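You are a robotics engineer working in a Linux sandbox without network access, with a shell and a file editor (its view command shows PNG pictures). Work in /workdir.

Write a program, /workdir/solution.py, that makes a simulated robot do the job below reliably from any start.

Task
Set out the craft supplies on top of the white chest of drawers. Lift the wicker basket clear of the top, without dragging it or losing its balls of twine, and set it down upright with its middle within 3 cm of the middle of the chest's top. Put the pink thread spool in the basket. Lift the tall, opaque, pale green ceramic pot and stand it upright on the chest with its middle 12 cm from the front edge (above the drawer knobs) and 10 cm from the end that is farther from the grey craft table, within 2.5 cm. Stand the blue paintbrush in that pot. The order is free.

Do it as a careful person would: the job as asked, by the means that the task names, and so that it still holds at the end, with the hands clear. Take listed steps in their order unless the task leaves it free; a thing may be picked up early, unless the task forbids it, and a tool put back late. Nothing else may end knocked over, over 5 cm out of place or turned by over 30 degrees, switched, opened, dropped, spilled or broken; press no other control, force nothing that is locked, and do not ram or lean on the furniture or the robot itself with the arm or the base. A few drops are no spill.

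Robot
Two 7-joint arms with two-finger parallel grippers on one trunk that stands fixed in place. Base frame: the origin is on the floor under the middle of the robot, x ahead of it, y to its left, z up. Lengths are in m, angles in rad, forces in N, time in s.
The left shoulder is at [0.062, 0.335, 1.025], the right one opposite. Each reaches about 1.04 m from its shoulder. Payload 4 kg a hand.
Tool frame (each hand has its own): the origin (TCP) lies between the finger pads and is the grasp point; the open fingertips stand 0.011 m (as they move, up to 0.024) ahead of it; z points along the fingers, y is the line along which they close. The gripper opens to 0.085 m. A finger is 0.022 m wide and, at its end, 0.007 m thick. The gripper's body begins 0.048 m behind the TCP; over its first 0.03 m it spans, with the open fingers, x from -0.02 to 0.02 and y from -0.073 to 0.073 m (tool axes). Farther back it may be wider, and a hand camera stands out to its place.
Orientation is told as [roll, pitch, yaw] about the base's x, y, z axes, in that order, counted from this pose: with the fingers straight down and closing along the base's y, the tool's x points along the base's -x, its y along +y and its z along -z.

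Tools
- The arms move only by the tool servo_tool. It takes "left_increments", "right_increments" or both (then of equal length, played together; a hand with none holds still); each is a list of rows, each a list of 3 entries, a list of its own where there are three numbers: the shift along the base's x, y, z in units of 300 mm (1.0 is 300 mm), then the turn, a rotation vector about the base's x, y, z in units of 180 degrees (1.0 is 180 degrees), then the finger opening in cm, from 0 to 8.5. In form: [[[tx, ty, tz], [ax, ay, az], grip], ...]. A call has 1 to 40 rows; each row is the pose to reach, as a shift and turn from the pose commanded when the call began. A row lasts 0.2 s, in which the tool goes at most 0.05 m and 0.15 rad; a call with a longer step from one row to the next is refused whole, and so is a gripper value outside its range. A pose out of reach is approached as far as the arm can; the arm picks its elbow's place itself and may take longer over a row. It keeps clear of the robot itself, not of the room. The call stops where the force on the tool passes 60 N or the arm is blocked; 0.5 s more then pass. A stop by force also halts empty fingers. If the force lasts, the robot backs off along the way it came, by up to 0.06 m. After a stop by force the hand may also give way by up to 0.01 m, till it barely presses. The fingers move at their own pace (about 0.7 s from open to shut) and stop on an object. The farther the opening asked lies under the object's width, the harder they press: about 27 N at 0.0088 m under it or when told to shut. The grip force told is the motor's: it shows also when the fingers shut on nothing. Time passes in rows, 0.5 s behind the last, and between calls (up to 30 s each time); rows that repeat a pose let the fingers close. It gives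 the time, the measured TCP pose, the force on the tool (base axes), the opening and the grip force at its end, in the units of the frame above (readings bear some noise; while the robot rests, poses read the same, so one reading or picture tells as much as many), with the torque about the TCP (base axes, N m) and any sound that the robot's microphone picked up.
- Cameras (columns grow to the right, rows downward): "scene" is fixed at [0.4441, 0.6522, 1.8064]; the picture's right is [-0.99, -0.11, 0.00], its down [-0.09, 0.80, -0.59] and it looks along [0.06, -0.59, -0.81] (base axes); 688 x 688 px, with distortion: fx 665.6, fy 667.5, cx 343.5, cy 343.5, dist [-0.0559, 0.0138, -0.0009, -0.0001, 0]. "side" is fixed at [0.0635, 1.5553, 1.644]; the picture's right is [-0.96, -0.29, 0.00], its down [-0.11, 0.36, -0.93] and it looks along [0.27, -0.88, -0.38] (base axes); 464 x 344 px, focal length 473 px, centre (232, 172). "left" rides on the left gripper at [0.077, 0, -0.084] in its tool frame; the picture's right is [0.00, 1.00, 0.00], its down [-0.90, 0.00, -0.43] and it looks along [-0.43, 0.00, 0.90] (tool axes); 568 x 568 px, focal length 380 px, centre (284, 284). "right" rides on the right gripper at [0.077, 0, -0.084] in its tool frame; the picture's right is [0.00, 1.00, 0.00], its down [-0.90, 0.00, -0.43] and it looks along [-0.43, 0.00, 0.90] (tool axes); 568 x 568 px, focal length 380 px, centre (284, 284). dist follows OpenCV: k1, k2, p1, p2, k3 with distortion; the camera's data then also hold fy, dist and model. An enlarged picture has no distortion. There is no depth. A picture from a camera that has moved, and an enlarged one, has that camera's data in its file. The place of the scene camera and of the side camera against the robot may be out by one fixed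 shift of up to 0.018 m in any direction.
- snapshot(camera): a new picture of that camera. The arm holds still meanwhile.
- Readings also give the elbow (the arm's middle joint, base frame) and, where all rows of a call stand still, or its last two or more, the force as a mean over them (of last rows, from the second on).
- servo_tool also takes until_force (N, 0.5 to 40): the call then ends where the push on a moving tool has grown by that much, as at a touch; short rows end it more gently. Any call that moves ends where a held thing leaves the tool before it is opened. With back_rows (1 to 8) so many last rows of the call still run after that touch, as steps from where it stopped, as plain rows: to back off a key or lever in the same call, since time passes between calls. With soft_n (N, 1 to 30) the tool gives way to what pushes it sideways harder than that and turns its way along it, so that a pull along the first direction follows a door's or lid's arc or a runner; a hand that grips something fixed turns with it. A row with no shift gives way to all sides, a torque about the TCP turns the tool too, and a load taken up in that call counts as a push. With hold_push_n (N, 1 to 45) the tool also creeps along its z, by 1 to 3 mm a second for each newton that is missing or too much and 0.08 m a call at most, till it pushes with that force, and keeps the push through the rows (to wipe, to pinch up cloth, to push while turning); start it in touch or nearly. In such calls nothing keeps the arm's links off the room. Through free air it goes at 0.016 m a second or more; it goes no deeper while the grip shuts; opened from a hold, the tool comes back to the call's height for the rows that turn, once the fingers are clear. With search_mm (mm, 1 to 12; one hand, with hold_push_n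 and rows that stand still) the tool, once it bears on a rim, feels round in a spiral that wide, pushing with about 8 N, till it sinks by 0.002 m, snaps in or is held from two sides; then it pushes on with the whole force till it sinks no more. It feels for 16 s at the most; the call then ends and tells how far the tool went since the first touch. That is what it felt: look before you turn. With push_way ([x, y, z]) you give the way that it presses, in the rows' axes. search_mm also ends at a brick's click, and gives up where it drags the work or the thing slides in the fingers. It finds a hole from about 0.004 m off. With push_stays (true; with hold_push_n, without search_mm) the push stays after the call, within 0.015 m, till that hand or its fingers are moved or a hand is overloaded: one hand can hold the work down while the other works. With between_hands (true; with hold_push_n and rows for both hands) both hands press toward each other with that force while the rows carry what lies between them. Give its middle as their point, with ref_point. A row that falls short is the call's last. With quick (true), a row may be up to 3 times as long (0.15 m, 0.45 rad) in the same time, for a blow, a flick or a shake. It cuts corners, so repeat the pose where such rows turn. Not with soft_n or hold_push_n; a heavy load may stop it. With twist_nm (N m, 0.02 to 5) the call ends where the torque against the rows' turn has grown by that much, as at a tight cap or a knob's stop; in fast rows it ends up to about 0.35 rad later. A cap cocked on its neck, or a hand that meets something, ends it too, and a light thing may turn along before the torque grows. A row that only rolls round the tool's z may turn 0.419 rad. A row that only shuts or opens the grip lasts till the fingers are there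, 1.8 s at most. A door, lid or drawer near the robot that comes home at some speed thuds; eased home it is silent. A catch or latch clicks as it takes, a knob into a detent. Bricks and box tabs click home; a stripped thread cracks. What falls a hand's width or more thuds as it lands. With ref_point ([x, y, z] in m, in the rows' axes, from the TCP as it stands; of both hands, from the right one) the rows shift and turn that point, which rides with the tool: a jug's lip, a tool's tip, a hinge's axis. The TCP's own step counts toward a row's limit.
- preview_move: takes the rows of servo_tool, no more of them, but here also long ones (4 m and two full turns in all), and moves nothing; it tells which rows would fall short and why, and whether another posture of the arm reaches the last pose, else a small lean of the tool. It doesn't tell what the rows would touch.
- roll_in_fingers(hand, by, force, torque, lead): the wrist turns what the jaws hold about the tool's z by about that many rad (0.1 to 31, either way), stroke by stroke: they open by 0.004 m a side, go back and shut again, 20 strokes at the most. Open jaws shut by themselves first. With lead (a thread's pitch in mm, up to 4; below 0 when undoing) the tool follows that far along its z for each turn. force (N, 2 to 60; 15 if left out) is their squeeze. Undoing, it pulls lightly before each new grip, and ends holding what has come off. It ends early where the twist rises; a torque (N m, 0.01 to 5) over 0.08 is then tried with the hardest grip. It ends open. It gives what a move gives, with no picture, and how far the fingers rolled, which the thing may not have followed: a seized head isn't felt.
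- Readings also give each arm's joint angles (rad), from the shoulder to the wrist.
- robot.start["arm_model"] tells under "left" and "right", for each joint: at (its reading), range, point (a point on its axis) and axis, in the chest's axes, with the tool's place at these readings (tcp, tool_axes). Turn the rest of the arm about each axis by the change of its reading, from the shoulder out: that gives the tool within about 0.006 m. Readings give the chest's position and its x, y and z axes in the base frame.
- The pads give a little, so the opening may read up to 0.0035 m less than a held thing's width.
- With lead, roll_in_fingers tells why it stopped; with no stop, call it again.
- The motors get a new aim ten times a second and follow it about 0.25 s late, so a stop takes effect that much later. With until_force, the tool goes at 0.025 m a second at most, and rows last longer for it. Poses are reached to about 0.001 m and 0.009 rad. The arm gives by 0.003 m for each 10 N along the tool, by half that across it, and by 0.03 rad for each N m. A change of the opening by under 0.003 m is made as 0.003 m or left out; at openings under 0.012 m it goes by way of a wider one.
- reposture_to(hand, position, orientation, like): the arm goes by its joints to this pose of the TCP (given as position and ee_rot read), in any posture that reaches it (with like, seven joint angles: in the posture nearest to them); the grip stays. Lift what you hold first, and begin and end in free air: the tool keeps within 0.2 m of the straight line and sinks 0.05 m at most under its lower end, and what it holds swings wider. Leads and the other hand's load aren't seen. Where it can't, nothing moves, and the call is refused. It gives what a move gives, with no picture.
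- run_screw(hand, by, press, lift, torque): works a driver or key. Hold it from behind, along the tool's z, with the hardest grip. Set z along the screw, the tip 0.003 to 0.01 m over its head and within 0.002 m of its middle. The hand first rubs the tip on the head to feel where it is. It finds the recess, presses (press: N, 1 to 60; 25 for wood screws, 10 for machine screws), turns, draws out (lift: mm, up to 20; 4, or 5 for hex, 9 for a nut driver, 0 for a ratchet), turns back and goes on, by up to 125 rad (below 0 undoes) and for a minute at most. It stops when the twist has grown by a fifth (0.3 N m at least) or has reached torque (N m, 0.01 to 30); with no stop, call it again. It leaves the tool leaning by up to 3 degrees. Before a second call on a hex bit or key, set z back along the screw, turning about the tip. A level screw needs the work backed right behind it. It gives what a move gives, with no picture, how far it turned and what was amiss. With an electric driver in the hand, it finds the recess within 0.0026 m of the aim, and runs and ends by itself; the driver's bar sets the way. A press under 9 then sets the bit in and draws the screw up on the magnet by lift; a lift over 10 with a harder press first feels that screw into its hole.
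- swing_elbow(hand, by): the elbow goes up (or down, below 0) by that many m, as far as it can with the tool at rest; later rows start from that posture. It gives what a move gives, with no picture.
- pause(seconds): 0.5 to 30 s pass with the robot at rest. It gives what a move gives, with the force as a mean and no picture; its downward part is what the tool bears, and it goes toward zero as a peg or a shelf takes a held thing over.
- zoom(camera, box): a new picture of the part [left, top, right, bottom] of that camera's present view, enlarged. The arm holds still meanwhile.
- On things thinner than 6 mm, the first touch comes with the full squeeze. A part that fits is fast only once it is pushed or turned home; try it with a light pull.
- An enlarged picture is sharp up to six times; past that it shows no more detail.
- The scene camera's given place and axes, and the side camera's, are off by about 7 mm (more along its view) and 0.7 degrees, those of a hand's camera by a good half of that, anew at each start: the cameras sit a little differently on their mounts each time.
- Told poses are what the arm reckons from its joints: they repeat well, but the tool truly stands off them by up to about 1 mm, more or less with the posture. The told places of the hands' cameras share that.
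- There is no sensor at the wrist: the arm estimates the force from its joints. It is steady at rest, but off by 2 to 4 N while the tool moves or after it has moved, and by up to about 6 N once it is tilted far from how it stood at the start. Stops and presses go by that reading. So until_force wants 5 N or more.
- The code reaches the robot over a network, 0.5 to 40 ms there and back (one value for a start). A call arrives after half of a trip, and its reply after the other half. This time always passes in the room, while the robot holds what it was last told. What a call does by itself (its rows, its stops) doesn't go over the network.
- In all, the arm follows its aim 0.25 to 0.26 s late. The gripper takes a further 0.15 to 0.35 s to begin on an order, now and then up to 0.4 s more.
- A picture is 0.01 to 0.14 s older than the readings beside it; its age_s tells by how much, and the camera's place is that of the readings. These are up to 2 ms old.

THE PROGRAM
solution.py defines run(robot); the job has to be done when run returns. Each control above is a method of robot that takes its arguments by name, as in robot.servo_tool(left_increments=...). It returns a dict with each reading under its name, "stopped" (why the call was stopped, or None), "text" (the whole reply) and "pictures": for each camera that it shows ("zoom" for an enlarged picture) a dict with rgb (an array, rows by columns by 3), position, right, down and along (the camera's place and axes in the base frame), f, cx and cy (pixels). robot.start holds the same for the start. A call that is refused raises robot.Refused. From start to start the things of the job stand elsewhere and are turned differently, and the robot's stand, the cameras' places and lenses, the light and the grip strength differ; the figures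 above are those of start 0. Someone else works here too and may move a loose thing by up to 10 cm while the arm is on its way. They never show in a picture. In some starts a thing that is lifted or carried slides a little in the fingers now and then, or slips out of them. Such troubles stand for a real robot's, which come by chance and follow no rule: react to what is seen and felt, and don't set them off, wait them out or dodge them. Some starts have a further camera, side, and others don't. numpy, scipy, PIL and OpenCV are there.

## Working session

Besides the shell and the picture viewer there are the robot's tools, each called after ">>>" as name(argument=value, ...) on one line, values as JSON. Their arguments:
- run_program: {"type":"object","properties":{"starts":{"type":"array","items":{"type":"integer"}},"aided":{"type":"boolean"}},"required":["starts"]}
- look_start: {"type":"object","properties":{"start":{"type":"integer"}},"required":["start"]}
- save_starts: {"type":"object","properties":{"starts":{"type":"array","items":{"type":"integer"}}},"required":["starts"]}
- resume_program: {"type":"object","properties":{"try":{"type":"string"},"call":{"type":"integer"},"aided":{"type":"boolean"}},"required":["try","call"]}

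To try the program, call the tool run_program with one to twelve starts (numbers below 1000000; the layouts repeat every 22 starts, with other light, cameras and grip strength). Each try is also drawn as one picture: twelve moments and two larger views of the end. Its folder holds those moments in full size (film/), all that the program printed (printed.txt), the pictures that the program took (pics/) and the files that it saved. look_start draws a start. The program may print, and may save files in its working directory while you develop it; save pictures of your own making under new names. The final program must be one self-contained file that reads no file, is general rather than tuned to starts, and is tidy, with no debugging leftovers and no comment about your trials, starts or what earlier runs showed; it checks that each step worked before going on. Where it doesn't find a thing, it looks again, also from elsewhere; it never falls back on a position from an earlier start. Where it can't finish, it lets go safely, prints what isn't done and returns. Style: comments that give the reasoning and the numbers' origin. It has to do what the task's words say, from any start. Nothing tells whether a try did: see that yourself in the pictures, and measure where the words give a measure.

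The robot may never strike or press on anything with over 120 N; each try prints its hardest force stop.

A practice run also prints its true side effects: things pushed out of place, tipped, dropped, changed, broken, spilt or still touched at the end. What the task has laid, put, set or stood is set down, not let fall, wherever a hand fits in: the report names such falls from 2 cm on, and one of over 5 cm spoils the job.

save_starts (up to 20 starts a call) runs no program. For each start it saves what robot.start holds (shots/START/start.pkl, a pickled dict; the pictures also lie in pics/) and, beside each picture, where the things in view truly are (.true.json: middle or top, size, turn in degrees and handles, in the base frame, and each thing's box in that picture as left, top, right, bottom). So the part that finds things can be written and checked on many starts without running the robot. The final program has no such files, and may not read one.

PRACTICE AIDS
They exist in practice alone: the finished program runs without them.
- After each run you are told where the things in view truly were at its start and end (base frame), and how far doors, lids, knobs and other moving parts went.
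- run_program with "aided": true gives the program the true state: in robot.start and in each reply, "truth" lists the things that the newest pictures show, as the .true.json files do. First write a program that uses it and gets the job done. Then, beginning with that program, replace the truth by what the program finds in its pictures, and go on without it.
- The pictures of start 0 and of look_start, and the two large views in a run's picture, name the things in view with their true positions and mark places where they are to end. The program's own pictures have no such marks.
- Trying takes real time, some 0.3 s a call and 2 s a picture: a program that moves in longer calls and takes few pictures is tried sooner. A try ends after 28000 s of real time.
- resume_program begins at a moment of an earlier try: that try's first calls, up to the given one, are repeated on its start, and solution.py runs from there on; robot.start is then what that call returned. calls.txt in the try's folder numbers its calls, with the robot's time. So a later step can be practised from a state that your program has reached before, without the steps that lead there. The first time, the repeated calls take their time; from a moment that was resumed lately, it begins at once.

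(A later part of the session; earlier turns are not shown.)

```bash
cd /workdir && ls -la . src dev runs && cat src/00_head.py
```

```text
.:
total 72
drwxr-xr-x  8 agent agent  4096 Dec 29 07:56 .
drwxr-xr-x 22 root  root   4096 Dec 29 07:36 ..
drwxr-xr-x  2 agent agent  4096 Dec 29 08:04 dev
drwxr-xr-x  2 agent agent  4096 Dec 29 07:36 pics
drwxr-xr-x 11 agent agent  4096 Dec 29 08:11 runs
drwxr-xr-x 42 agent agent  4096 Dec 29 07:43 shots
-rw-r--r--  1 agent agent 38448 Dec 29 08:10 solution.py
drwxr-xr-x  2 agent agent  4096 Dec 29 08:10 src
drwxr-xr-x  3 agent agent  4096 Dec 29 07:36 start0

dev:
total 3448
drwxr-xr-x 2 agent agent   4096 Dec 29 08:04 .
drwxr-xr-x 8 agent agent   4096 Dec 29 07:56 ..
-rw-r--r-- 1 agent agent 560891 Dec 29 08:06 a.jpg
-rwxr-xr-x 1 agent agent     56 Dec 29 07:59 build.sh
-rw-r--r-- 1 agent agent   1005 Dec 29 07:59 cal.py
-rw-r--r-- 1 agent agent   2668 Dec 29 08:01 cal2.py
-rw-r--r-- 1 agent agent    879 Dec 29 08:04 data.py
-rw-r--r-- 1 agent agent   1308 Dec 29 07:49 g.py
-rw-r--r-- 1 agent agent   1150 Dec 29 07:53 kin_test.py
-rw-r--r-- 1 agent agent 532537 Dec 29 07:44 m_left_0.jpg
-rw-r--r-- 1 agent agent 502541 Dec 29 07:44 m_left_12.jpg
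-rw-r--r-- 1 agent agent 450148 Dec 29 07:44 m_right_0.jpg
-rw-r--r-- 1 agent agent 446352 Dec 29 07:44 m_right_12.jpg
-rw-r--r-- 1 agent agent 474676 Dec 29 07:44 m_scene_0.jpg
-rw-r--r-- 1 agent agent 490711 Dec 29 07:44 m_scene_12.jpg
-rw-r--r-- 1 agent agent   1389 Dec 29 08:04 meas.py
-rwxr-xr-x 1 agent agent    490 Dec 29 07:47 mm.py
-rw-r--r-- 1 agent agent    839 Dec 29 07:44 mont.py
-rw-r--r-- 1 agent agent  11020 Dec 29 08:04 sol.py
-rw-r--r-- 1 agent agent   1161 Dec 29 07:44 tr.py
-rw-r--r-- 1 agent agent    292 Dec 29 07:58 vm.py

runs:
total 44
drwxr-xr-x 11 agent agent 4096 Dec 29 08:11 .
drwxr-xr-x  8 agent agent 4096 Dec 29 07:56 ..
drwxr-xr-x  4 agent agent 4096 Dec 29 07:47 003_start0
drwxr-xr-x  4 agent agent 4096 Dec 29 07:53 004_start1
drwxr-xr-x  4 agent agent 4096 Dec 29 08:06 005_start0
drwxr-xr-x  4 agent agent 4096 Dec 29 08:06 005_start1
drwxr-xr-x  4 agent agent 4096 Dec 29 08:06 005_start10
drwxr-xr-x  4 agent agent 4096 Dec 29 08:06 005_start16
drwxr-xr-x  4 agent agent 4096 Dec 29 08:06 005_start5
drwxr-xr-x  4 agent agent 4096 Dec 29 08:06 005_start6
drwxr-xr-x  4 agent agent 4096 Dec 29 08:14 006_start0

src:
total 68
drwxr-xr-x 2 agent agent  4096 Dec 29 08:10 .
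drwxr-xr-x 8 agent agent  4096 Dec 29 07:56 ..
-rw-r--r-- 1 agent agent  4398 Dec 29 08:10 00_head.py
-rw-r--r-- 1 agent agent  7627 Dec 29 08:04 10_view.py
-rw-r--r-- 1 agent agent  6813 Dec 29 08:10 20_plan.py
-rw-r--r-- 1 agent agent  2441 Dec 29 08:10 30_rig.py
-rw-r--r-- 1 agent agent 22157 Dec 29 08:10 40_job.py
-rw-r--r-- 1 agent agent  2639 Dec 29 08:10 aided.py
-rw-r--r-- 1 agent agent  2504 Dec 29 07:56 probe1.py
import itertools
from collections import namedtuple

import cv2
import numpy as np
from scipy.optimize import least_squares
from scipy.spatial.transform import Rotation

HANDS = ("left", "right")
UP = np.array([0.0, 0.0, 1.0])
DOWN_POSE = np.diag([-1.0, 1.0, -1.0])      # tool axes at roll = pitch = yaw = 0
OPEN = 0.085
CAMERA = np.array([0.077, 0.0, -0.084])     # hand camera in the tool frame

# Sizes of the furniture and the things (m), measured on them. Where they are comes from the
# pictures alone. The chest's own axes: x from its front to its back, y toward the craft table.
TOP = 0.86
TOP_HALF = np.array([0.225, 0.40])
BACK_WALL, SIDE_WALL = 0.23, -0.515         # the room's corner in the chest's axes
POT_RADIUS, POT_INNER, POT_HEIGHT, POT_FLOOR = 0.037, 0.033, 0.11, 0.007
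SPOOL_RADIUS, SPOOL_HEIGHT = 0.014, 0.043
BRUSH_RADIUS, BRUSH_LENGTH, HANDLE_LENGTH = 0.005, 0.225, 0.165
BALL_RADIUS, BALL_HEIGHT = 0.0365, 0.07
BASKET_FOOT = np.array([0.157, 0.100])      # half length and half width at the foot ...
BASKET_RIM = np.array([0.1735, 0.118])      # ... and on the middle line of the rim
RIM_HEIGHT, RIM_RADIUS, RIM_CORNER, BASKET_FLOOR = 0.124, 0.006, 0.026, 0.008

# From the task: 12 cm from the front edge, 10 cm from the end away from the craft table.
POT_GOAL = np.array([-TOP_HALF[0] + 0.12, -TOP_HALF[1] + 0.10])

# Middle and unit axis: a pot's points to its mouth, a brush's to its bristles. For the basket
# and the chest it is the middle of the foot or the top, and the level axis from front to back.
Thing = namedtuple("Thing", "centre axis")


class Setback(Exception):
    """A step did not work; the hands let go, and the job goes on from a fresh look."""


# ---------------------------------------------------------------- geometry

def turn(vector):
    """Rotation matrix of a rotation vector."""
    return cv2.Rodrigues(np.asarray(vector, float))[0]


def turn_between(start, end):
    """Rotation vector (base axes) that takes one set of axes to another."""
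    return Rotation.from_matrix(end @ start.T).as_rotvec()


def heading(angle):
    return np.array([np.cos(angle), np.sin(angle), 0.0])


def bearing(vector):
    return np.arctan2(vector[1], vector[0])


def unit(vector):
    return vector / np.linalg.norm(vector)


def apart(a, b):
    """Level distance."""
    return np.hypot(a[0] - b[0], a[1] - b[1])


def level_axes(thing):
    """Rows: the x, y and z axes of the chest or the basket."""
    return np.stack([thing.axis, np.cross(UP, thing.axis), UP])


def to_local(thing, points):
    return (points - thing.centre) @ level_axes(thing).T


def to_base(thing, points):
    return thing.centre + np.asarray(points, float) @ level_axes(thing)


def tool_axes(azimuth, tilt):
    """Fingers pointing `tilt` from straight down toward `azimuth`, closing level, camera on top."""
    z = np.sin(tilt) * heading(azimuth) - np.cos(tilt) * UP
    x = np.cos(tilt) * heading(azimuth) + np.sin(tilt) * UP
    return np.stack([x, np.cross(z, x), z], axis=1)


def split_axes(axes):
    """Tool axes as (lean x, lean y, spin): a spin about the vertical, then the shortest lean."""
    pivot = np.cross(-UP, axes[:, 2])
    size = np.linalg.norm(pivot)
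    lean = pivot * np.arctan2(size, -axes[2, 2]) / max(size, 1e-9)
    return np.array([lean[0], lean[1], bearing(turn(-lean) @ axes[:, 0])])


def join_axes(parts):
    return turn([parts[0], parts[1], 0.0]) @ tool_axes(parts[2], 0.0)


def line(start, end, laps=0, step=0.03):
    """Poses (place, axes) along a straight line; `laps` adds whole turns to the shortest spin.

    Steps of 0.03 m and 0.11 rad stay well under what a row may take (0.05 m, 0.15 rad).
    """
    a, b = split_axes(start[1]), split_axes(end[1])
    b[2] = a[2] + (b[2] - a[2] + np.pi) % (2 * np.pi) - np.pi + 2 * np.pi * laps
    swing = np.linalg.norm(b[:2] - a[:2]) + abs(b[2] - a[2])
    count = int(max(np.linalg.norm(end[0] - start[0]) / step, swing / 0.11)) + 1
    return [(start[0] + (end[0] - start[0]) * k / count, join_axes(a + (b - a) * k / count))
            for k in range(1, count + 1)]


def chain(poses, step=0.03):
    return [pose for a, b in zip(poses, poses[1:]) for pose in line(a, b, step=step)]


def shifted(pose, shift):
    return pose[0] + shift, pose[1]


def backed(pose, distance):
    """The pose drawn back along the fingers."""
    return shifted(pose, -distance * pose[1][:, 2])
```

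```bash
cd /workdir && cat src/10_view.py
```

```text
# ---------------------------------------------------------------- pictures

class View:
    """One picture with its camera; `fix` is a shift and a turn in the camera's own axes."""

    def __init__(self, picture, fix=np.zeros(6)):
        self.picture = picture
        self.rgb = cv2.GaussianBlur(picture["rgb"].astype(np.float32), (0, 0), 0.7)
        self.f = np.array([picture["f"], picture.get("fy", picture["f"])])
        self.centre = np.array([picture["cx"], picture["cy"]]) - 0.5
        self.dist = np.array(picture.get("dist", np.zeros(5)), float)
        self.usable = np.ones(self.rgb.shape[:2], np.uint8)
        self.mount(fix)

    def mount(self, fix):
        told = np.stack([self.picture[key] for key in ("right", "down", "along")], axis=1)
        self.position = np.array(self.picture["position"]) + told @ fix[:3]
        self.axes = told @ turn(fix[3:])

    def project(self, points):
        local = (points - self.position) @ self.axes
        flat = local[..., :2] / np.maximum(local[..., 2:], 1e-3)
        radius = np.minimum((flat ** 2).sum(axis=-1, keepdims=True), 1.0)
        return self.centre + self.f * flat * (1 + radius * (self.dist[0] + radius * self.dist[1]))

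    def on_level(self, pixels, height):
        """Where the rays of these pixels meet the level plane at this height."""
        flat = (np.asarray(pixels, float) - self.centre) / self.f
        radius = (flat ** 2).sum(axis=-1, keepdims=True)
        flat = flat / (1 + radius * (self.dist[0] + radius * self.dist[1]))
        rays = np.concatenate([flat, np.ones_like(radius)], axis=-1) @ self.axes.T
        return self.position + rays * (height - self.position[2]) / np.minimum(rays[..., 2:], -1e-3)

    def sees(self, points):
        return sample(self.usable, self.project(points), cv2.INTER_NEAREST) > 0

    def scale(self, point):
        """Pixels to the metre at this point."""
        return self.f[0] / max((point - self.position) @ self.axes[:, 2], 1e-3)


def sample(image, pixels, method=cv2.INTER_LINEAR):
    """Image values at an array of pixels of any shape; 0 outside the image."""
    flat = pixels.reshape(-1, 2).astype(np.float32)
    count = len(flat)
    grid = np.concatenate([flat, np.zeros((-count % 1024 + 1024, 2), np.float32)]).reshape(-1, 1024, 2)
    values = cv2.remap(image, grid, None, method)
    return values.reshape(-1, *image.shape[2:])[:count].reshape(*pixels.shape[:-1], *image.shape[2:])


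def stroke(start, end, count):
    """Outline samples (point, tangent) along a straight edge."""
    start, end = np.asarray(start, float), np.asarray(end, float)
    points = start + (end - start) * ((np.arange(count) + 0.5) / count)[:, None]
    return np.stack([points, np.broadcast_to((end - start) / np.linalg.norm(end - start), points.shape)], axis=1)


def outline_pixels(view, outline):
    """Pixels of outline samples and their normals, which point to the left of the edge's run."""
    pixels = view.project(outline[..., 0, :])
    run = view.project(outline[..., 0, :] + 1e-3 * outline[..., 1, :]) - pixels
    run /= np.linalg.norm(run, axis=-1, keepdims=True) + 1e-9
    return pixels, np.stack([run[..., 1], -run[..., 0]], axis=-1)


def edge_support(view, channel, outline, full, width=1.5):
    """For each sample, 0..1: how clearly the channel rises to the left of it (1 from `full` on)."""
    pixels, normals = outline_pixels(view, outline)
    rise = sample(channel, pixels + width * normals) - sample(channel, pixels - width * normals)
    seen = sample(view.usable, pixels, cv2.INTER_NEAREST)
    return np.clip(rise / full, -0.3, 1.0) * seen


def fit_outline(sights, guess, prior, spread, reaches=(4, 2)):
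    """Least squares of model outlines against the edges near them.

    Each sight is (view, channel, least rise, outline of the parameters). Gives the parameters
    and the share of the samples in view that ended within a pixel of an edge.
    """
    values = np.array(guess, float)
    for reach in reaches:
        steps = np.arange(-reach - 1, reach + 1.01, 0.5)
        found, in_view = [], 0
        for view, channel, least, model in sights:
            pixels, normals = outline_pixels(view, model(values))
            across = pixels[:, None] + steps[:, None] * normals[:, None]
            profile = sample(channel, across)
            rise = profile[:, 4:] - profile[:, :-4]
            peak = np.clip(rise.argmax(axis=1), 1, rise.shape[1] - 2)
            before, best, after = (rise[np.arange(len(peak)), peak + k] for k in (-1, 0, 1))
            offset = steps[peak + 2] + 0.25 * (before - after) / np.minimum(before + after - 2 * best, -1e-6)
            seen = sample(view.usable, across, cv2.INTER_NEAREST).min(axis=1) > 0
            good = seen & (best > least) & (best >= np.maximum(before, after))
            in_view += seen.sum()
            found.append((view, model, good, (pixels + offset[:, None] * normals)[good], normals[good]))

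        def misses(trial):
            parts = [((view.project(model(trial)[good, 0]) - edge) * normals).sum(axis=1)
                     for view, model, good, edge, normals in found]
            return np.concatenate(parts + [0.5 * (trial - prior) / spread])

        result = least_squares(misses, values, loss="soft_l1", f_scale=0.7, x_scale=spread, max_nfev=15)
        values = result.x
    return values, (np.abs(result.fun[:-len(values)]) < 1.0).sum() / max(in_view, 1)


def brightness(view):
    """Log brightness: an edge is as strong in shadow as in light."""
    return np.log(view.rgb.mean(axis=2) + 12.0)


def pad_outline():
    """Edges of the two open finger pads in the tool frame, brighter side on the left.

    Sizes are measured on the gripper: the pad's dark rubber lies on a grey plate, behind which
    the black finger begins. The rubber's edges are rounded, so they show 1 mm inside the
    22 mm width and the 11 mm tip.
    """
    face, plate, back = OPEN / 2, 0.0442, 0.0495
    near, far, tip, root = 0.0112, -0.0101, 0.0097, -0.0271
    one = np.concatenate([
        stroke([far, face, -0.0225], [far, face, 0.006], 24),
        stroke([-0.007, face, tip], [0.007, face, tip], 16),
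        stroke([near, plate, 0.009], [near, plate, -0.0245], 24),
        stroke([near, back, -0.0245], [near, back, -0.003], 16),
        stroke([near, plate + 0.001, root], [near, back - 0.001, root], 6)])
    return np.concatenate([one, one * [[1, -1, 1], [-1, 1, -1]]])


def calibrate_on_pads(view, pose):
    """How a hand camera truly sits on its mount, from where it sees its own open fingers."""
    pads = pad_outline() @ pose[1].T
    pads[:, 0] += pose[0]
    view.mount(np.zeros(6))
    channel = brightness(view)

    def seen_from(fix):
        # Moving the pads against the camera shows the same as moving the camera.
        moved = (pads - [view.position, np.zeros(3)]) @ view.axes
        moved[:, 0] -= fix[:3]
        return moved @ turn(fix[3:]) @ view.axes.T + [view.position, np.zeros(3)]

    shift = np.zeros(3)
    for span, step, width in ((0.016, 0.001, 3.0), (0.0012, 0.0003, 1.5)):
        grid = shift + np.array(list(itertools.product(np.arange(-span, span + 1e-6, step), repeat=3)))
        trials = np.repeat(pads[None, ::2], len(grid), axis=0)
        trials[:, :, 0] -= (grid @ view.axes.T)[:, None]
        shift = grid[edge_support(view, channel, trials, 0.4, width).mean(axis=1).argmax()]
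    # The mounts are said to vary by about 4 mm and 0.4 degrees.
    spread = np.array([0.003, 0.003, 0.005, 0.002, 0.002, 0.003])
    return fit_outline([(view, channel, 0.08, seen_from)], np.r_[shift, 0, 0, 0], np.zeros(6), spread, (3, 2))
```

```bash
cd /workdir && cat src/20_plan.py src/30_rig.py
```

```text
# ---------------------------------------------------------------- clearance and reach

def tip_reach(opening):
    """How far the fingertips stand ahead of the TCP: 0.011 m when open, 0.024 m when shut."""
    return 0.024 - 0.013 * (opening / OPEN) ** 2


FINGERTIP_SPHERES = 12


def hand_spheres(opening):
    """The hand as spheres (x, y, z, radius) in the tool frame, the fingertips first."""
    half, tip = opening / 2, tip_reach(opening)
    knuckle = np.array([0.050 + 0.08 * opening, -0.064 - 0.33 * opening])
    joint = np.array([half + 0.016, tip - 0.047])
    pads = [(x, side * (half + radius - 0.001), tip - back, radius)
            for back, radius in ((0.005, 0.005), (0.016, 0.007), (0.030, 0.008))
            for x in (radius - 0.011, 0.011 - radius) for side in (-1, 1)]
    links = [(x, side * y, z, 0.014) for y, z in (joint, (joint + knuckle) / 2, knuckle)
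             for x in (-0.005, 0.005) for side in (-1, 1)]
    body = [(0, y, -0.069, 0.021) for y in (-0.022, 0, 0.022)]
    body += [(0, 0, -back, 0.043) for back in (0.115, 0.15, 0.19, 0.23, 0.27)]
    box = [(-0.04, 0, -0.102, 0.02), (-0.04, 0, -0.122, 0.02)]
    cameras = [(0.087, 0, -0.097, 0.022), (0.06, 0, -0.11, 0.012)]
    cameras += [(0.065, y, -0.158, 0.022) for y in (-0.03, 0, 0.03)]
    return np.array(pads + links + body + box + cameras)


def link_spheres(points):
    """Upper arm and forearm (0.05 m thick each way) from the points on the seven joint axes."""
    shares = np.linspace(0.0, 1.0, 6)[:, None]
    centres = np.concatenate([points[1] + (points[3] - points[1]) * shares[1:],
                              points[3] + (points[5] - points[3]) * shares[1:]])
    return np.c_[centres, np.full(len(centres), 0.055)]


def placed(spheres, pose):
    return np.c_[pose[0] + spheres[:, :3] @ pose[1].T, spheres[:, 3]]


def box_distance(*beyond):
    """Signed distance to a box or cylinder, from how far points lie beyond each pair of faces."""
    beyond = np.stack(beyond)
    return np.linalg.norm(np.maximum(beyond, 0), axis=0) + np.minimum(beyond.max(axis=0), 0)


def cylinder_distance(points, thing, radius, length):
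    along = (points - thing.centre) @ thing.axis
    across = np.linalg.norm(points - thing.centre - along[..., None] * thing.axis, axis=-1)
    return box_distance(across - radius, np.abs(along) - length / 2)


def basket_wall_offset(points, basket):
    """How far points lie outside the basket's flared wall (below 0 inside), and their height."""
    local = to_local(basket, points)
    share = np.clip(local[..., 2:] / RIM_HEIGHT, 0, 1)
    corner = RIM_CORNER * share
    beyond = np.abs(local[..., 1::-1]) - (BASKET_FOOT + (BASKET_RIM - BASKET_FOOT) * share - corner)
    return box_distance(beyond[..., 0], beyond[..., 1]) - corner[..., 0], local[..., 2]


CYLINDERS = {"pot": (POT_RADIUS, POT_HEIGHT), "spool": (SPOOL_RADIUS, SPOOL_HEIGHT),
             "brush": (BRUSH_RADIUS, BRUSH_LENGTH), "ball": (BALL_RADIUS, BALL_HEIGHT)}


def thing_distance(points, name, thing):
    if name == "basket":
        offset, height = basket_wall_offset(points, thing)
        return np.hypot(offset, np.maximum(height - RIM_HEIGHT, 0)) - RIM_RADIUS
    return cylinder_distance(points, thing, *CYLINDERS[name.split()[0]])


class World:
    """The chest and the things as last seen."""

    def __init__(self, chest):
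        self.chest = chest
        self.things = {}

    def room_distance(self, points):
        """Distance to the walls, and to the chest with the knobs that stand out of its front."""
        local = to_local(self.chest, points)
        chest = box_distance(np.abs(local[..., 0]) - TOP_HALF[0] - 0.03,
                             np.abs(local[..., 1]) - TOP_HALF[1], local[..., 2])
        # The lamp on the craft table begins 0.25 m beyond the chest's end.
        walls = np.minimum.reduce([BACK_WALL - local[..., 0], local[..., 1] - SIDE_WALL,
                                   TOP_HALF[1] + 0.25 - local[..., 1]])
        return walls, chest

    def clearance(self, spheres, skip=(), low=0):
        """Least gap between the spheres and all else; the first `low` of them may be at the top."""
        points = spheres[..., :3]
        gaps, chest = self.room_distance(points)
        chest[..., :low] = np.inf
        gaps = np.minimum(gaps, chest)
        for name, thing in self.things.items():
            if name not in skip:
                gaps = np.minimum(gaps, thing_distance(points, name, thing))
        return (gaps - spheres[..., 3]).min(axis=-1)

    def over_top(self, point, inset=0.0):
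        return bool(np.all(np.abs(to_local(self.chest, point)[:2]) < TOP_HALF - inset))


class Arm:
    """An arm's joints, to foresee how it will follow a path."""

    def __init__(self, model, origin, axes):
        self.at = np.array(model["at"])
        self.range = np.array(model["range"])
        self.points = origin + np.array(model["point"]) @ axes
        self.axes = np.array([unit(axis) for axis in np.array(model["axis"]) @ axes])
        self.tcp = origin + np.array(model["tcp"]) @ axes
        self.tool = (np.array(model["tool_axes"]) @ axes).T

    def forward(self, joints):
        rotation, shift = np.eye(3), np.zeros(3)
        points, axes = np.empty((7, 3)), np.empty((7, 3))
        for k, change in enumerate(joints - self.at):
            points[k], axes[k] = rotation @ self.points[k] + shift, rotation @ self.axes[k]
            rotation = rotation @ turn(self.axes[k] * change)
            shift = points[k] - rotation @ self.points[k]
        return points, axes, rotation @ self.tcp + shift, rotation @ self.tool

    def follow(self, joints, pose):
        """Joints and axis points at a near pose, by least joint motion as the controller does it.

        None if that is out of reach, near a joint's end or with the elbow almost straight.
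        """
        for _ in range(8):
            points, axes, tcp, tool = self.forward(joints)
            miss = np.r_[pose[0] - tcp, cv2.Rodrigues(pose[1] @ tool.T)[0].ravel()]
            if np.abs(miss).max() < 1e-3:
                inside = np.all(joints > self.range[:, 0] + 0.04) and np.all(joints < self.range[:, 1] - 0.04)
                return (joints, points) if inside and joints[3] > 0.25 else None
            jacobian = np.vstack([np.cross(axes, tcp - points).T, axes.T])
            joints = joints + jacobian.T @ np.linalg.solve(jacobian @ jacobian.T + 1e-4 * np.eye(6), miss)
        return None

    def ease(self, pose):
        """How far the wrist is inside its working range (m): a quick test before a path is traced.

        Upper arm and forearm are 0.42 and 0.314 m, and the wrist lies 0.31 m behind the TCP.
        """
        span = np.linalg.norm(backed(pose, 0.31)[0] - self.points[1])
        return min(0.725 - span, span - 0.28)


# ---------------------------------------------------------------- the robot

class Rig:
    """The robot's controls, its newest readings and what each hand holds."""

    def __init__(self, robot):
        self.robot = robot
        self.state = robot.start
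        origin, axes = np.array(self.state["chest position"]), np.array(self.state["chest axes"])
        self.arms = {hand: Arm(self.state["arm_model"][hand], origin, axes) for hand in HANDS}
        self.asked = {hand: OPEN for hand in HANDS}
        self.mounts = {}

    def pose(self, hand):
        return (np.array(self.state[hand + "_position"]),
                Rotation.from_euler("xyz", self.state[hand + "_ee_rot"]).as_matrix() @ DOWN_POSE)

    def joints(self, hand):
        return np.array(self.state[hand + "_joint angles"])

    def width(self, hand):
        return self.state[hand + "_gripper_width"]

    def spheres(self, hand):
        """The whole arm as it stands."""
        return np.concatenate([placed(hand_spheres(self.width(hand)), self.pose(hand)),
                               link_spheres(self.arms[hand].forward(self.joints(hand))[0])])

    def play(self, paths, **options):
        """Runs one path a hand, all of one length, together; gives why it stopped, or None."""
        for first in range(0, len(next(iter(paths.values()))), 40):
            for hand, path in paths.items():
                place, axes = self.pose(hand)
                options[hand + "_increments"] = [
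                    [((target - place) / 0.3).tolist(), (turn_between(axes, target_axes) / np.pi).tolist(),
                     100 * self.asked[hand]] for target, target_axes in path[first:first + 40]]
            self.state = self.robot.servo_tool(**options)
            if self.state["stopped"]:
                return self.state["stopped"]
        return None

    def shift(self, hands, vector, step=0.02, **options):
        """Moves the hands by the same vector."""
        count = int(np.linalg.norm(vector) / step) + 1
        return self.play({hand: [shifted(self.pose(hand), vector * k / count) for k in range(1, count + 1)]
                          for hand in hands}, **options)

    def grip(self, hands, opening):
        """Sets the fingers; two more rows at rest let a hold settle before its width is read."""
        for hand in hands:
            self.asked[hand] = opening
        self.play({hand: [self.pose(hand)] * 3 for hand in hands})
```

```bash
cd /workdir && cat src/40_job.py src/aided.py
```

```text
# ---------------------------------------------------------------- the job

Grasp = namedtuple("Grasp", "hand pose opening")
NO_LOAD = np.zeros((0, 4))
STAND_OFF = 0.10    # from here the hand camera has the grasp point in the middle of its picture
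TOUCH = 6.0         # N; the force reading wanders by up to 4 N while the arm moves
LIFT = 0.04         # clear of the top by two fingers' width, and over a lying brush or spool


def thing_spheres(name, thing):
    radius, length = CYLINDERS[name]
    ends = max(length / 2 - radius, 0.0)
    along = np.linspace(-ends, ends, 15 if name == "brush" else 3)[:, None]
    return np.c_[thing.centre + along * thing.axis, np.full(len(along), radius)]


def in_hand(thing, pose):
    return Thing((thing.centre - pose[0]) @ pose[1], thing.axis @ pose[1])


def from_hand(held, pose):
    return Thing(pose[0] + pose[1] @ held.centre, pose[1] @ held.axis)


def poses_for(held, target, spins):
    """Tool poses that put a held thing at the target, spun about its own axis."""
    pivot = np.cross(held.axis, target.axis)
    angle = np.arctan2(np.linalg.norm(pivot), held.axis @ target.axis)
    if np.linalg.norm(pivot) < 1e-6:
        pivot = np.cross(held.axis, [0.3, 0.5, 0.8])
    onto = turn(unit(pivot) * angle)
    for spin in np.linspace(0, 2 * np.pi, spins, endpoint=False):
        axes = turn(target.axis * spin) @ onto
        yield target.centre - axes @ held.centre, axes


class Job:
    def __init__(self, robot):
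        self.rig = Rig(robot)
        self.world = None

    # ------------------------------------------------------------ paths

    def trace(self, hand, joints, path, opening, margin, skip=(), load=NO_LOAD, low=0, others=True):
        """The joints at a path's end, or None if it is out of reach or passes anything too closely."""
        body = np.concatenate([hand_spheres(opening), load])
        swept = np.array([placed(body, pose) for pose in path])
        if self.world.clearance(swept, skip, low).min() < margin:
            return None
        links = []
        for pose in path:
            reached = self.rig.arms[hand].follow(joints, pose)
            if reached is None:
                return None
            joints = reached[0]
            links.append(link_spheres(reached[1]))
        if self.world.clearance(np.array(links)).min() < 0.02:
            return None
        if others:
            own = np.concatenate([swept, links], axis=1).reshape(-1, 1, 4)
            other = self.rig.spheres(HANDS[hand == "left"])
            gaps = np.linalg.norm(own[..., :3] - other[:, :3], axis=-1) - own[..., 3] - other[:, 3]
            if gaps.min() < 0.03:
                return None
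        return joints

    def routes(self, hand, joints, start, goal, opening, skip=(), load=NO_LOAD, others=True):
        """Free paths with their end joints: straight, else up, over and down, lowest first."""
        body = np.concatenate([hand_spheres(opening), load])
        ends = self.world.clearance(np.array([placed(body, start), placed(body, goal)]), skip)
        margin = min(0.015, ends.min() - 0.001)
        lowest = max(start[0][2], goal[0][2])
        for laps in (0, 1, -1):
            for height in (None, lowest, lowest + 0.05, lowest + 0.11, lowest + 0.18):
                a, b = [pose if height is None else (np.r_[pose[0][:2], height], pose[1]) for pose in (start, goal)]
                path = line(start, a) + line(a, b, laps) + line(b, goal)
                end = self.trace(hand, joints, path, opening, margin, skip, load, others=others)
                if end is not None:
                    yield path, end
                    break

    def run_path(self, hand, path):
        stopped = self.rig.play({hand: path})
        if stopped or np.linalg.norm(self.rig.pose(hand)[0] - path[-1][0]) > 0.01:
            raise Setback(f"the {hand} hand did not get through ({stopped})")

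    def travel(self, hand, goal, skip=(), load=NO_LOAD):
        rig = self.rig
        for path, _ in self.routes(hand, rig.joints(hand), rig.pose(hand), goal, rig.width(hand), skip, load):
            return self.run_path(hand, path)
        raise Setback(f"no free way for the {hand} hand")

    def camera_pose(self, place, tilt, azimuth=0.0):
        """Tool pose with the hand camera at this place (chest's axes); it looks 25 degrees steeper."""
        axes = tool_axes(bearing(self.world.chest.axis) + azimuth, np.radians(tilt))
        return to_base(self.world.chest, place) - axes @ CAMERA, axes

    def park(self, hand):
        """Draws a hand back in front of its own shoulder, out of the other's way."""
        side = 1 if hand == "left" else -1
        goal = (np.array([0.37, side * 0.33, 1.24]), tool_axes(0.0, np.radians(25)))
        if np.linalg.norm(self.rig.pose(hand)[0] - goal[0]) > 0.02:
            self.travel(hand, goal)

    # ------------------------------------------------------------ taking and setting down

    def room_for(self, hand, pose, opening, skip):
        """A pose's worth: its gap to all else and the wrist's ease, each counted up to enough."""
        gap = self.world.clearance(placed(hand_spheres(opening), pose), skip, FINGERTIP_SPHERES)
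        return min(gap, 0.025, self.rig.arms[hand].ease(pose))

    def plan_pick(self, name, ranked, onward):
        """The first grasp that the arm can reach and from which it can go on to `onward`."""
        rig = self.rig
        for grasp in ranked[:60]:
            hand, stand_off = grasp.hand, backed(grasp.pose, STAND_OFF)
            for path, joints in self.routes(hand, rig.joints(hand), rig.pose(hand), stand_off, OPEN, others=False):
                joints = self.trace(hand, joints, line(stand_off, grasp.pose), grasp.opening, 0.002, (name,),
                                    low=FINGERTIP_SPHERES, others=False)
                if joints is not None and onward(grasp, joints):
                    return grasp, path
        raise Setback(f"no way to take the {name}")

    def feel(self, hands, vector, slack):
        """Moves by the vector till a touch; gives the way left. A stop with more than `slack` left
        may be the force reading's own wander, so it counts only if the next try stops there too."""
        rig = self.rig
        goal, direction = rig.pose(hands[0])[0] + vector, unit(vector)
        left = np.linalg.norm(vector)
        for _ in range(5):
            stopped = rig.shift(hands, direction * left, step=0.005, until_force=TOUCH)
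            before, left = left, (goal - rig.pose(hands[0])[0]) @ direction
            if not stopped or left < slack or before - left < 0.004:
                break
        return left

    def pick(self, name, choose, regrasp, widths):
        """Takes a thing; gives the hand and the thing's place in the tool frame."""
        rig, things = self.rig, self.world.things
        for _ in range(4):
            planned = things[name]
            grasp, path = choose()
            hand = grasp.hand
            self.park(HANDS[hand == "left"])
            self.run_path(hand, path)
            self.look_closely(hand, name)
            if np.linalg.norm(things[name].centre - planned.centre) < 0.015 and abs(things[name].axis @ planned.axis) > 0.98:
                break
        else:
            raise Setback(f"the {name} does not stay put")
        pose = regrasp(things[name], grasp.pose[1])
        rig.asked[hand] = grasp.opening
        self.run_path(hand, line(rig.pose(hand), backed(pose, 0.05)))
        beyond = 0.004 if name == "brush" else 0.0
        left = self.feel([hand], pose[0] - rig.pose(hand)[0] + beyond * pose[1][:, 2], 0.004 + beyond)
        self.log("approach left", left)
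        if left > 0.005 + beyond:
            raise Setback(f"the hand met something on its way to the {name}")
        if name == "brush":
            rig.shift([hand], 0.002 * UP)
        rig.grip([hand], 0.0)
        self.log("grip", name, rig.width(hand), rig.pose(hand)[0])
        if not widths[0] < rig.width(hand) < widths[1]:
            raise Setback(f"the fingers did not close on the {name}")
        return hand, in_hand(things.pop(name), rig.pose(hand))

    def carry(self, hand, name, path):
        width = self.rig.width(hand)
        stopped = self.rig.play({hand: path})
        if stopped or abs(self.rig.width(hand) - width) > 0.004:
            raise Setback(f"the {name} left the hand, or the hand was stopped ({stopped})")

    def set_down(self, hand, name, held, drop, opening):
        rig = self.rig
        left = self.feel([hand], -(drop + 0.012) * UP, 0.02)
        self.log("set down", name, "early by", left - 0.012, rig.state[hand + "_wrist_force"], rig.width(hand))
        self.world.things[name] = from_hand(held, rig.pose(hand))
        rig.shift([hand], 0.001 * UP)
        rig.grip([hand], opening)

    # ------------------------------------------------------------ the spool

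    def spool_grasp(self, spool, axes):
        """The pads' middle on the spool's axis, as low as leaves the fingertips 5 mm over the top."""
        pose = backed((spool.centre, axes), 0.004)
        tips = placed(hand_spheres(0.025)[:FINGERTIP_SPHERES], pose)
        foot = spool.centre[2] - (SPOOL_HEIGHT / 2 if spool.axis[2] > 0.7 else SPOOL_RADIUS)
        return shifted(pose, max(foot + 0.005 - (tips[:, 2] - tips[:, 3]).min(), 0.0) * UP)

    def spool_berths(self, hand, held, axes):
        """Tool poses that set the spool on the basket's floor as it stood, roomiest first."""
        world, basket = self.world, self.world.things["basket"]
        low = (axes @ held.axis)[2]
        height = BASKET_FLOOR + (SPOOL_HEIGHT / 2 if abs(low) > 0.7 else SPOOL_RADIUS)
        spots = to_base(basket, [(x, y, height) for x in np.arange(-0.07, 0.071, 0.01)
                                 for y in np.arange(-0.13, 0.131, 0.01)])
        free = world.clearance(np.c_[spots, np.full(len(spots), SPOOL_RADIUS)][:, None], ("spool",), 1)
        spots = spots[free > 0.015]
        berths = []
        for spin in np.radians(np.arange(0, 360, 15)):
            spun = turn(spin * UP) @ axes
            if abs(bearing(spun[:, 0])) > 1.6:
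                continue
            places = spots - spun @ held.centre
            column = np.concatenate([placed(hand_spheres(0.04), (rise * UP, spun)) for rise in (0, 0.03, 0.06, 0.09)])
            gaps = world.clearance(column + np.c_[places, np.zeros(len(places))][:, None], ("spool",))
            for place, gap in zip(places, gaps):
                ease = self.rig.arms[hand].ease((place + 0.15 * UP, spun))
                berths.append((min(gap, 0.025, ease + 0.01) + 0.05 * min(ease, 0.05), (place, spun)))
        return sorted(berths, key=lambda berth: -berth[0])

    def way_to_berth(self, hand, joints, start, held, others=True):
        load = thing_spheres("spool", held)
        for worth, berth in self.spool_berths(hand, held, start[1])[:12]:
            if worth < 0.003:
                break
            above = shifted(berth, (RIM_HEIGHT + 0.02) * UP)
            for path, end in self.routes(hand, joints, start, above, 0.028, ("spool",), load, others):
                if self.trace(hand, end, line(above, berth), 0.04, 0.002, ("spool",), others=others) is not None:
                    self.log("berth", worth, to_local(self.world.things["basket"], berth[0]), np.degrees(bearing(berth[1][:, 0])))
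                    return path, berth
        return None

    def choose_spool_grasp(self):
        spool = self.world.things["spool"]
        ranked = []
        for hand, tilt in itertools.product(HANDS, np.radians([10, 20, 30, 40])):
            straight = tool_axes(0.0, tilt)
            berths = self.spool_berths(hand, in_hand(spool, self.spool_grasp(spool, straight)), straight)
            for azimuth in np.radians(np.arange(-120, 121, 15)):
                pose = self.spool_grasp(spool, tool_axes(azimuth, tilt))
                worth = min([self.room_for(hand, backed(pose, back), 0.055, ("spool",)) for back in (0, 0.03, 0.06)]
                            + [berths[0][0] if berths else 0.0])
                ranked.append((worth - 0.002 * abs(azimuth) - 0.003 * (hand == "right"), Grasp(hand, pose, 0.055)))
        ranked.sort(key=lambda entry: -entry[0])
        self.log("spool grasp", ranked[0][0], ranked[0][1].hand, np.degrees(split_axes(ranked[0][1].pose[1])))

        def onward(grasp, joints):
            lifted = shifted(grasp.pose, 0.02 * UP)
            return self.way_to_berth(grasp.hand, joints, lifted, in_hand(spool, grasp.pose), others=False)

        return self.plan_pick("spool", [grasp for worth, grasp in ranked if worth > 0], onward)

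    def put_spool_in_basket(self):
        rig = self.rig
        hand, held = self.pick("spool", self.choose_spool_grasp, self.spool_grasp, (0.018, 0.034))
        self.carry(hand, "spool", line(rig.pose(hand), shifted(rig.pose(hand), 0.02 * UP)))
        way = self.way_to_berth(hand, rig.joints(hand), rig.pose(hand), held)
        if way is None:
            raise Setback("no way into the basket")
        path, berth = way
        self.carry(hand, "spool", path)
        self.carry(hand, "spool", line(rig.pose(hand), shifted(berth, 0.08 * UP)))
        self.set_down(hand, "spool", held, 0.08, 0.04)
        rig.shift([hand], 0.13 * UP)
        rig.grip([hand], OPEN)

    # ------------------------------------------------------------ the pot

    @staticmethod
    def pot_grasp(pot, axes):
        """Round the pot 2 cm under its rim, so that it hangs from the pads and the rim clears the palm."""
        return pot.centre + (POT_HEIGHT / 2 - 0.02) * UP, axes

    def way_for_pot(self, hand, joints, start, held, others=True):
        goal = Thing(to_base(self.world.chest, np.r_[POT_GOAL, POT_HEIGHT / 2 + LIFT]), UP)
        load = thing_spheres("pot", held)
        poses = list(poses_for(held, goal, 24))
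        poses.sort(key=lambda pose: -self.room_for(hand, backed(pose, 0.05), OPEN, ("pot",))
                   - 0.2 * self.rig.arms[hand].ease(pose))
        for pose in poses[:4]:
            for path, end in self.routes(hand, joints, start, pose, 0.074, ("pot",), load, others):
                return path
        return None

    def choose_pot_grasp(self):
        pot = self.world.things["pot"]
        ranked = []
        for hand, tilt, azimuth in itertools.product(HANDS, np.radians([40, 30, 50]), np.radians(np.arange(-90, 91, 15))):
            pose = self.pot_grasp(pot, tool_axes(azimuth, tilt))
            worth = min(self.room_for(hand, backed(pose, back), OPEN, ("pot",)) for back in (0, 0.05, STAND_OFF))
            ranked.append((worth - 0.002 * abs(azimuth) - 0.01 * abs(tilt - 0.7) - 0.003 * (hand == "right"), Grasp(hand, pose, OPEN)))
        ranked.sort(key=lambda entry: -entry[0])
        self.log("pot grasp", ranked[0][0], ranked[0][1].hand, np.degrees(split_axes(ranked[0][1].pose[1])))

        def onward(grasp, joints):
            return self.way_for_pot(grasp.hand, joints, shifted(grasp.pose, LIFT * UP), in_hand(pot, grasp.pose), False)

        return self.plan_pick("pot", [grasp for worth, grasp in ranked if worth > 0], onward)

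    def stand_pot(self):
        rig = self.rig
        hand, held = self.pick("pot", self.choose_pot_grasp, self.pot_grasp, (0.066, 0.079))
        self.carry(hand, "pot", line(rig.pose(hand), shifted(rig.pose(hand), LIFT * UP), step=0.01))
        path = self.way_for_pot(hand, rig.joints(hand), rig.pose(hand), held)
        if path is None:
            raise Setback("no way for the pot")
        self.carry(hand, "pot", path)
        self.set_down(hand, "pot", held, LIFT, OPEN)
        self.run_path(hand, line(rig.pose(hand), backed(rig.pose(hand), STAND_OFF), step=0.015))

    # ------------------------------------------------------------ the brush

    @staticmethod
    def brush_grasp(brush, axes):
        """On the thick of the handle, 0.145 m from its end, with the fingertips at the top."""
        across = unit(np.cross(UP, brush.axis))
        across *= np.sign(across @ axes[:, 1])
        axes = turn((bearing(across) - bearing(axes[:, 1])) * UP) @ axes
        point = brush.centre + (0.145 - BRUSH_LENGTH / 2) * brush.axis
        lowest = np.array([0.011 * np.clip(-10 * axes[2, 0], -1, 1), 0.0, tip_reach(0.025)])
        return point - BRUSH_RADIUS * UP - axes @ lowest, axes

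    def way_for_brush(self, hand, joints, start, held, others=True):
        world, pot = self.world, self.world.things["pot"]
        floor = pot.centre + (POT_FLOOR - POT_HEIGHT / 2) * UP
        lean, ranked = np.radians(15), []
        for away in bearing(world.chest.axis) + np.radians([-90, -60, -120]):
            axis = np.cos(lean) * UP + np.sin(lean) * heading(away)
            target = Thing(floor - 0.008 * heading(away) + axis * BRUSH_LENGTH / 2, axis)
            for pose in poses_for(held, target, 18):
                worth = min(self.room_for(hand, other, 0.03, ("brush",))
                            for other in (pose, backed(pose, 0.05), shifted(pose, 0.13 * UP)))
                ranked.append((min(worth, 0.012) - 0.01 * pose[1][2, 2], pose, away))
        ranked.sort(key=lambda entry: -entry[0])
        load = thing_spheres("brush", held)
        for worth, pose, away in ranked[:16]:
            above = shifted(pose, (POT_HEIGHT + 0.015) * UP + 0.008 * heading(away))
            for path, end in self.routes(hand, joints, start, above, 0.01, ("brush",), load, others):
                leaving = chain([above, pose, backed(pose, 0.06)])
                if self.trace(hand, end, leaving, 0.03, 0.002, ("brush",), others=others) is not None:
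                    self.log("brush way", worth, np.degrees(away), np.degrees(split_axes(pose[1])), len(path), end)
                    return path, pose
        return None

    def choose_brush_grasp(self):
        brush = self.world.things["brush"]
        ranked = []
        for hand, side, tilt in itertools.product(HANDS, (0, np.pi), np.radians([0, 15, -15, 30])):
            pose = self.brush_grasp(brush, tool_axes(bearing(brush.axis) + side, tilt))
            worth = min(self.room_for(hand, backed(pose, back), 0.025, ("brush",)) for back in (0, 0.05, STAND_OFF))
            if side == 0 and tilt > 0 or side > 0 and tilt < 0:
                worth = min(worth, 0.006)
            ranked.append((min(worth, 0.015) - 0.005 * abs(tilt) - 0.004 * (hand == "left"), Grasp(hand, pose, 0.025)))
        ranked.sort(key=lambda entry: -entry[0])

        def onward(grasp, joints):
            return self.way_for_brush(grasp.hand, joints, shifted(grasp.pose, LIFT * UP), in_hand(brush, grasp.pose), False)

        return self.plan_pick("brush", [grasp for worth, grasp in ranked if worth > 0], onward)

    def stand_brush(self):
        rig = self.rig
        hand, held = self.pick("brush", self.choose_brush_grasp, self.brush_grasp, (0.003, 0.014))
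        self.carry(hand, "brush", line(rig.pose(hand), shifted(rig.pose(hand), LIFT * UP), step=0.01))
        self.snap(hand)
        way = self.way_for_brush(hand, rig.joints(hand), rig.pose(hand), held)
        if way is None:
            raise Setback("no way for the brush")
        path, pose = way
        self.carry(hand, "brush", path)
        self.snap(hand)
        self.carry(hand, "brush", line(rig.pose(hand), shifted(pose, 0.03 * UP), step=0.015))
        self.set_down(hand, "brush", held, 0.03, 0.03)
        self.run_path(hand, line(rig.pose(hand), backed(rig.pose(hand), 0.06), step=0.015))
        rig.grip([hand], OPEN)

    # ------------------------------------------------------------ the basket

    @staticmethod
    def rim_grasps(basket, tilt, stagger):
        """Both hands astride the rim of the two short ends, rolled to the wall's flare."""
        flare = np.arctan2(BASKET_RIM[0] - BASKET_FOOT[0], RIM_HEIGHT)
        return {hand: (to_base(basket, [side * stagger, side * (BASKET_RIM[0] - 0.001), RIM_HEIGHT - 0.004]),
                       turn(-side * flare * basket.axis) @ tool_axes(bearing(basket.axis), tilt))
                for hand, side in zip(HANDS, (1, -1))}

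    def move_basket(self):
        rig, world = self.rig, self.world
        basket = world.things["basket"]
        options = [(np.radians(tilt), stagger) for stagger in (0.0, 0.02, 0.04, 0.06) for tilt in (25, 30, 35, 40, 45)]

        def worth(option):
            poses = self.rim_grasps(basket, *option)
            ease = min(rig.arms[hand].ease(shifted(poses[hand], LIFT * UP)) for hand in HANDS)
            return min(ease, 0.02) - 0.02 * option[0] - 0.1 * option[1]

        option = max(options, key=worth)
        self.log("basket", np.degrees(option[0]), option[1], worth(option))
        for hand in HANDS:
            self.travel(hand, backed(self.rim_grasps(basket, *option)[hand], STAND_OFF))
        self.look_closely("left", "basket")
        basket = world.things["basket"]
        poses = self.rim_grasps(basket, *option)
        for hand in HANDS:
            rig.asked[hand] = 0.05
            self.run_path(hand, line(rig.pose(hand), backed(poses[hand], 0.05)))
            left = self.feel([hand], poses[hand][0] - rig.pose(hand)[0], 0.004)
            self.log("approach left", left)
        rig.grip(HANDS, 0.0)
        self.log("grip", [(rig.width(hand), rig.state[hand + "_wrist_force"], rig.state[hand + "_moment"]) for hand in HANDS])
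        stopped = rig.shift(HANDS, LIFT * UP, step=0.008)
        self.log("lift", stopped, [(rig.width(hand), rig.state[hand + "_wrist_force"], rig.state[hand + "_moment"]) for hand in HANDS])
        self.snap("scene")
        stopped = rig.shift(HANDS, world.chest.centre - basket.centre, step=0.015)
        self.log("carry", stopped, [(rig.width(hand), rig.state[hand + "_wrist_force"], rig.state[hand + "_moment"]) for hand in HANDS])
        left = self.feel(HANDS, -(LIFT + 0.012) * UP, 0.02)
        self.log("down", left - 0.012, [(rig.width(hand), rig.state[hand + "_wrist_force"], rig.state[hand + "_moment"]) for hand in HANDS])
        rig.grip(HANDS, 0.05)
        rig.play({hand: line(rig.pose(hand), backed(rig.pose(hand), STAND_OFF)) for hand in HANDS})
        world.things["basket"] = world.chest

    # ---- practice only
    def log(self, *a):
        np.set_printoptions(precision=4, suppress=True, linewidth=200)
        with open("log.txt", "a") as f:
            print(f"[{self.rig.state.get('time')}]", *a, file=f)

    def snap(self, camera):
        r = self.rig.robot.snapshot(camera=camera)
        self.log("snap", camera, [(t["name"], t.get("centre"), t.get("yaw"), t.get("tilt")) for t in r.get("truth", []) if t["name"] in NAMES])
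        return r

    def take_truth(self, truth):
        k = 0
        for t in truth:
            if t["name"] == "ball of twine":
                self.world.things[f"ball {k}"] = Thing(np.array(t["centre"]), UP); k += 1
            name = NAMES.get(t["name"])
            if name:
                c, yaw = np.array(t["centre"]), np.radians(t["yaw"])
                new = {"basket": Thing(np.r_[c[:2], TOP], heading(yaw + np.pi / 2)), "brush": Thing(c, heading(yaw))}.get(name, Thing(c, UP))
                old = self.world.things.get(name)
                if old is not None and np.linalg.norm(old.centre - new.centre) > 0.008:
                    self.log("MOVED", name, old.centre, new.centre, t["yaw"], t["tilt"])
                self.world.things[name] = new

    def look_closely(self, hand, name):
        self.take_truth(self.snap(hand)["truth"])


NAMES = {"wicker basket": "basket", "thread spool": "spool", "brush pot": "pot", "art brush": "brush"}


def run(robot):
    job = Job(robot)
    T = {t["name"]: t for t in robot.start["truth"]}
    job.world = World(Thing(np.array(T["chest of drawers top"]["top"]), heading(0)))
    job.take_truth(robot.start["truth"])
    b = job.world.things["basket"]
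    for k, d in enumerate([(-.04, -.06), (.045, -.11), (.04, .02), (-.04, .1)]):
        job.world.things[f"ball {k}"] = Thing(to_base(b, [*d, 0.043]), UP)
    job.park("left"); job.park("right")
    for step in (job.put_spool_in_basket, job.stand_pot, job.stand_brush, job.move_basket):
        for attempt in range(2):
            try:
                step()
                job.take_truth(job.snap("scene")["truth"])
                break
            except Setback as e:
                job.log("SETBACK", step.__name__, e, job.rig.state["text"][-900:])
                print("SETBACK", step.__name__, e)
                job.snap("scene")
                job.rig.grip(HANDS, 0.085)
                for h in HANDS:
                    if job.rig.pose(h)[0][2] < 1.1: job.rig.shift([h], 0.1 * UP)
                job.park("left"); job.park("right")
                job.take_truth(job.snap("scene")["truth"])
    job.park("left"); job.park("right")
    job.snap("scene")
```

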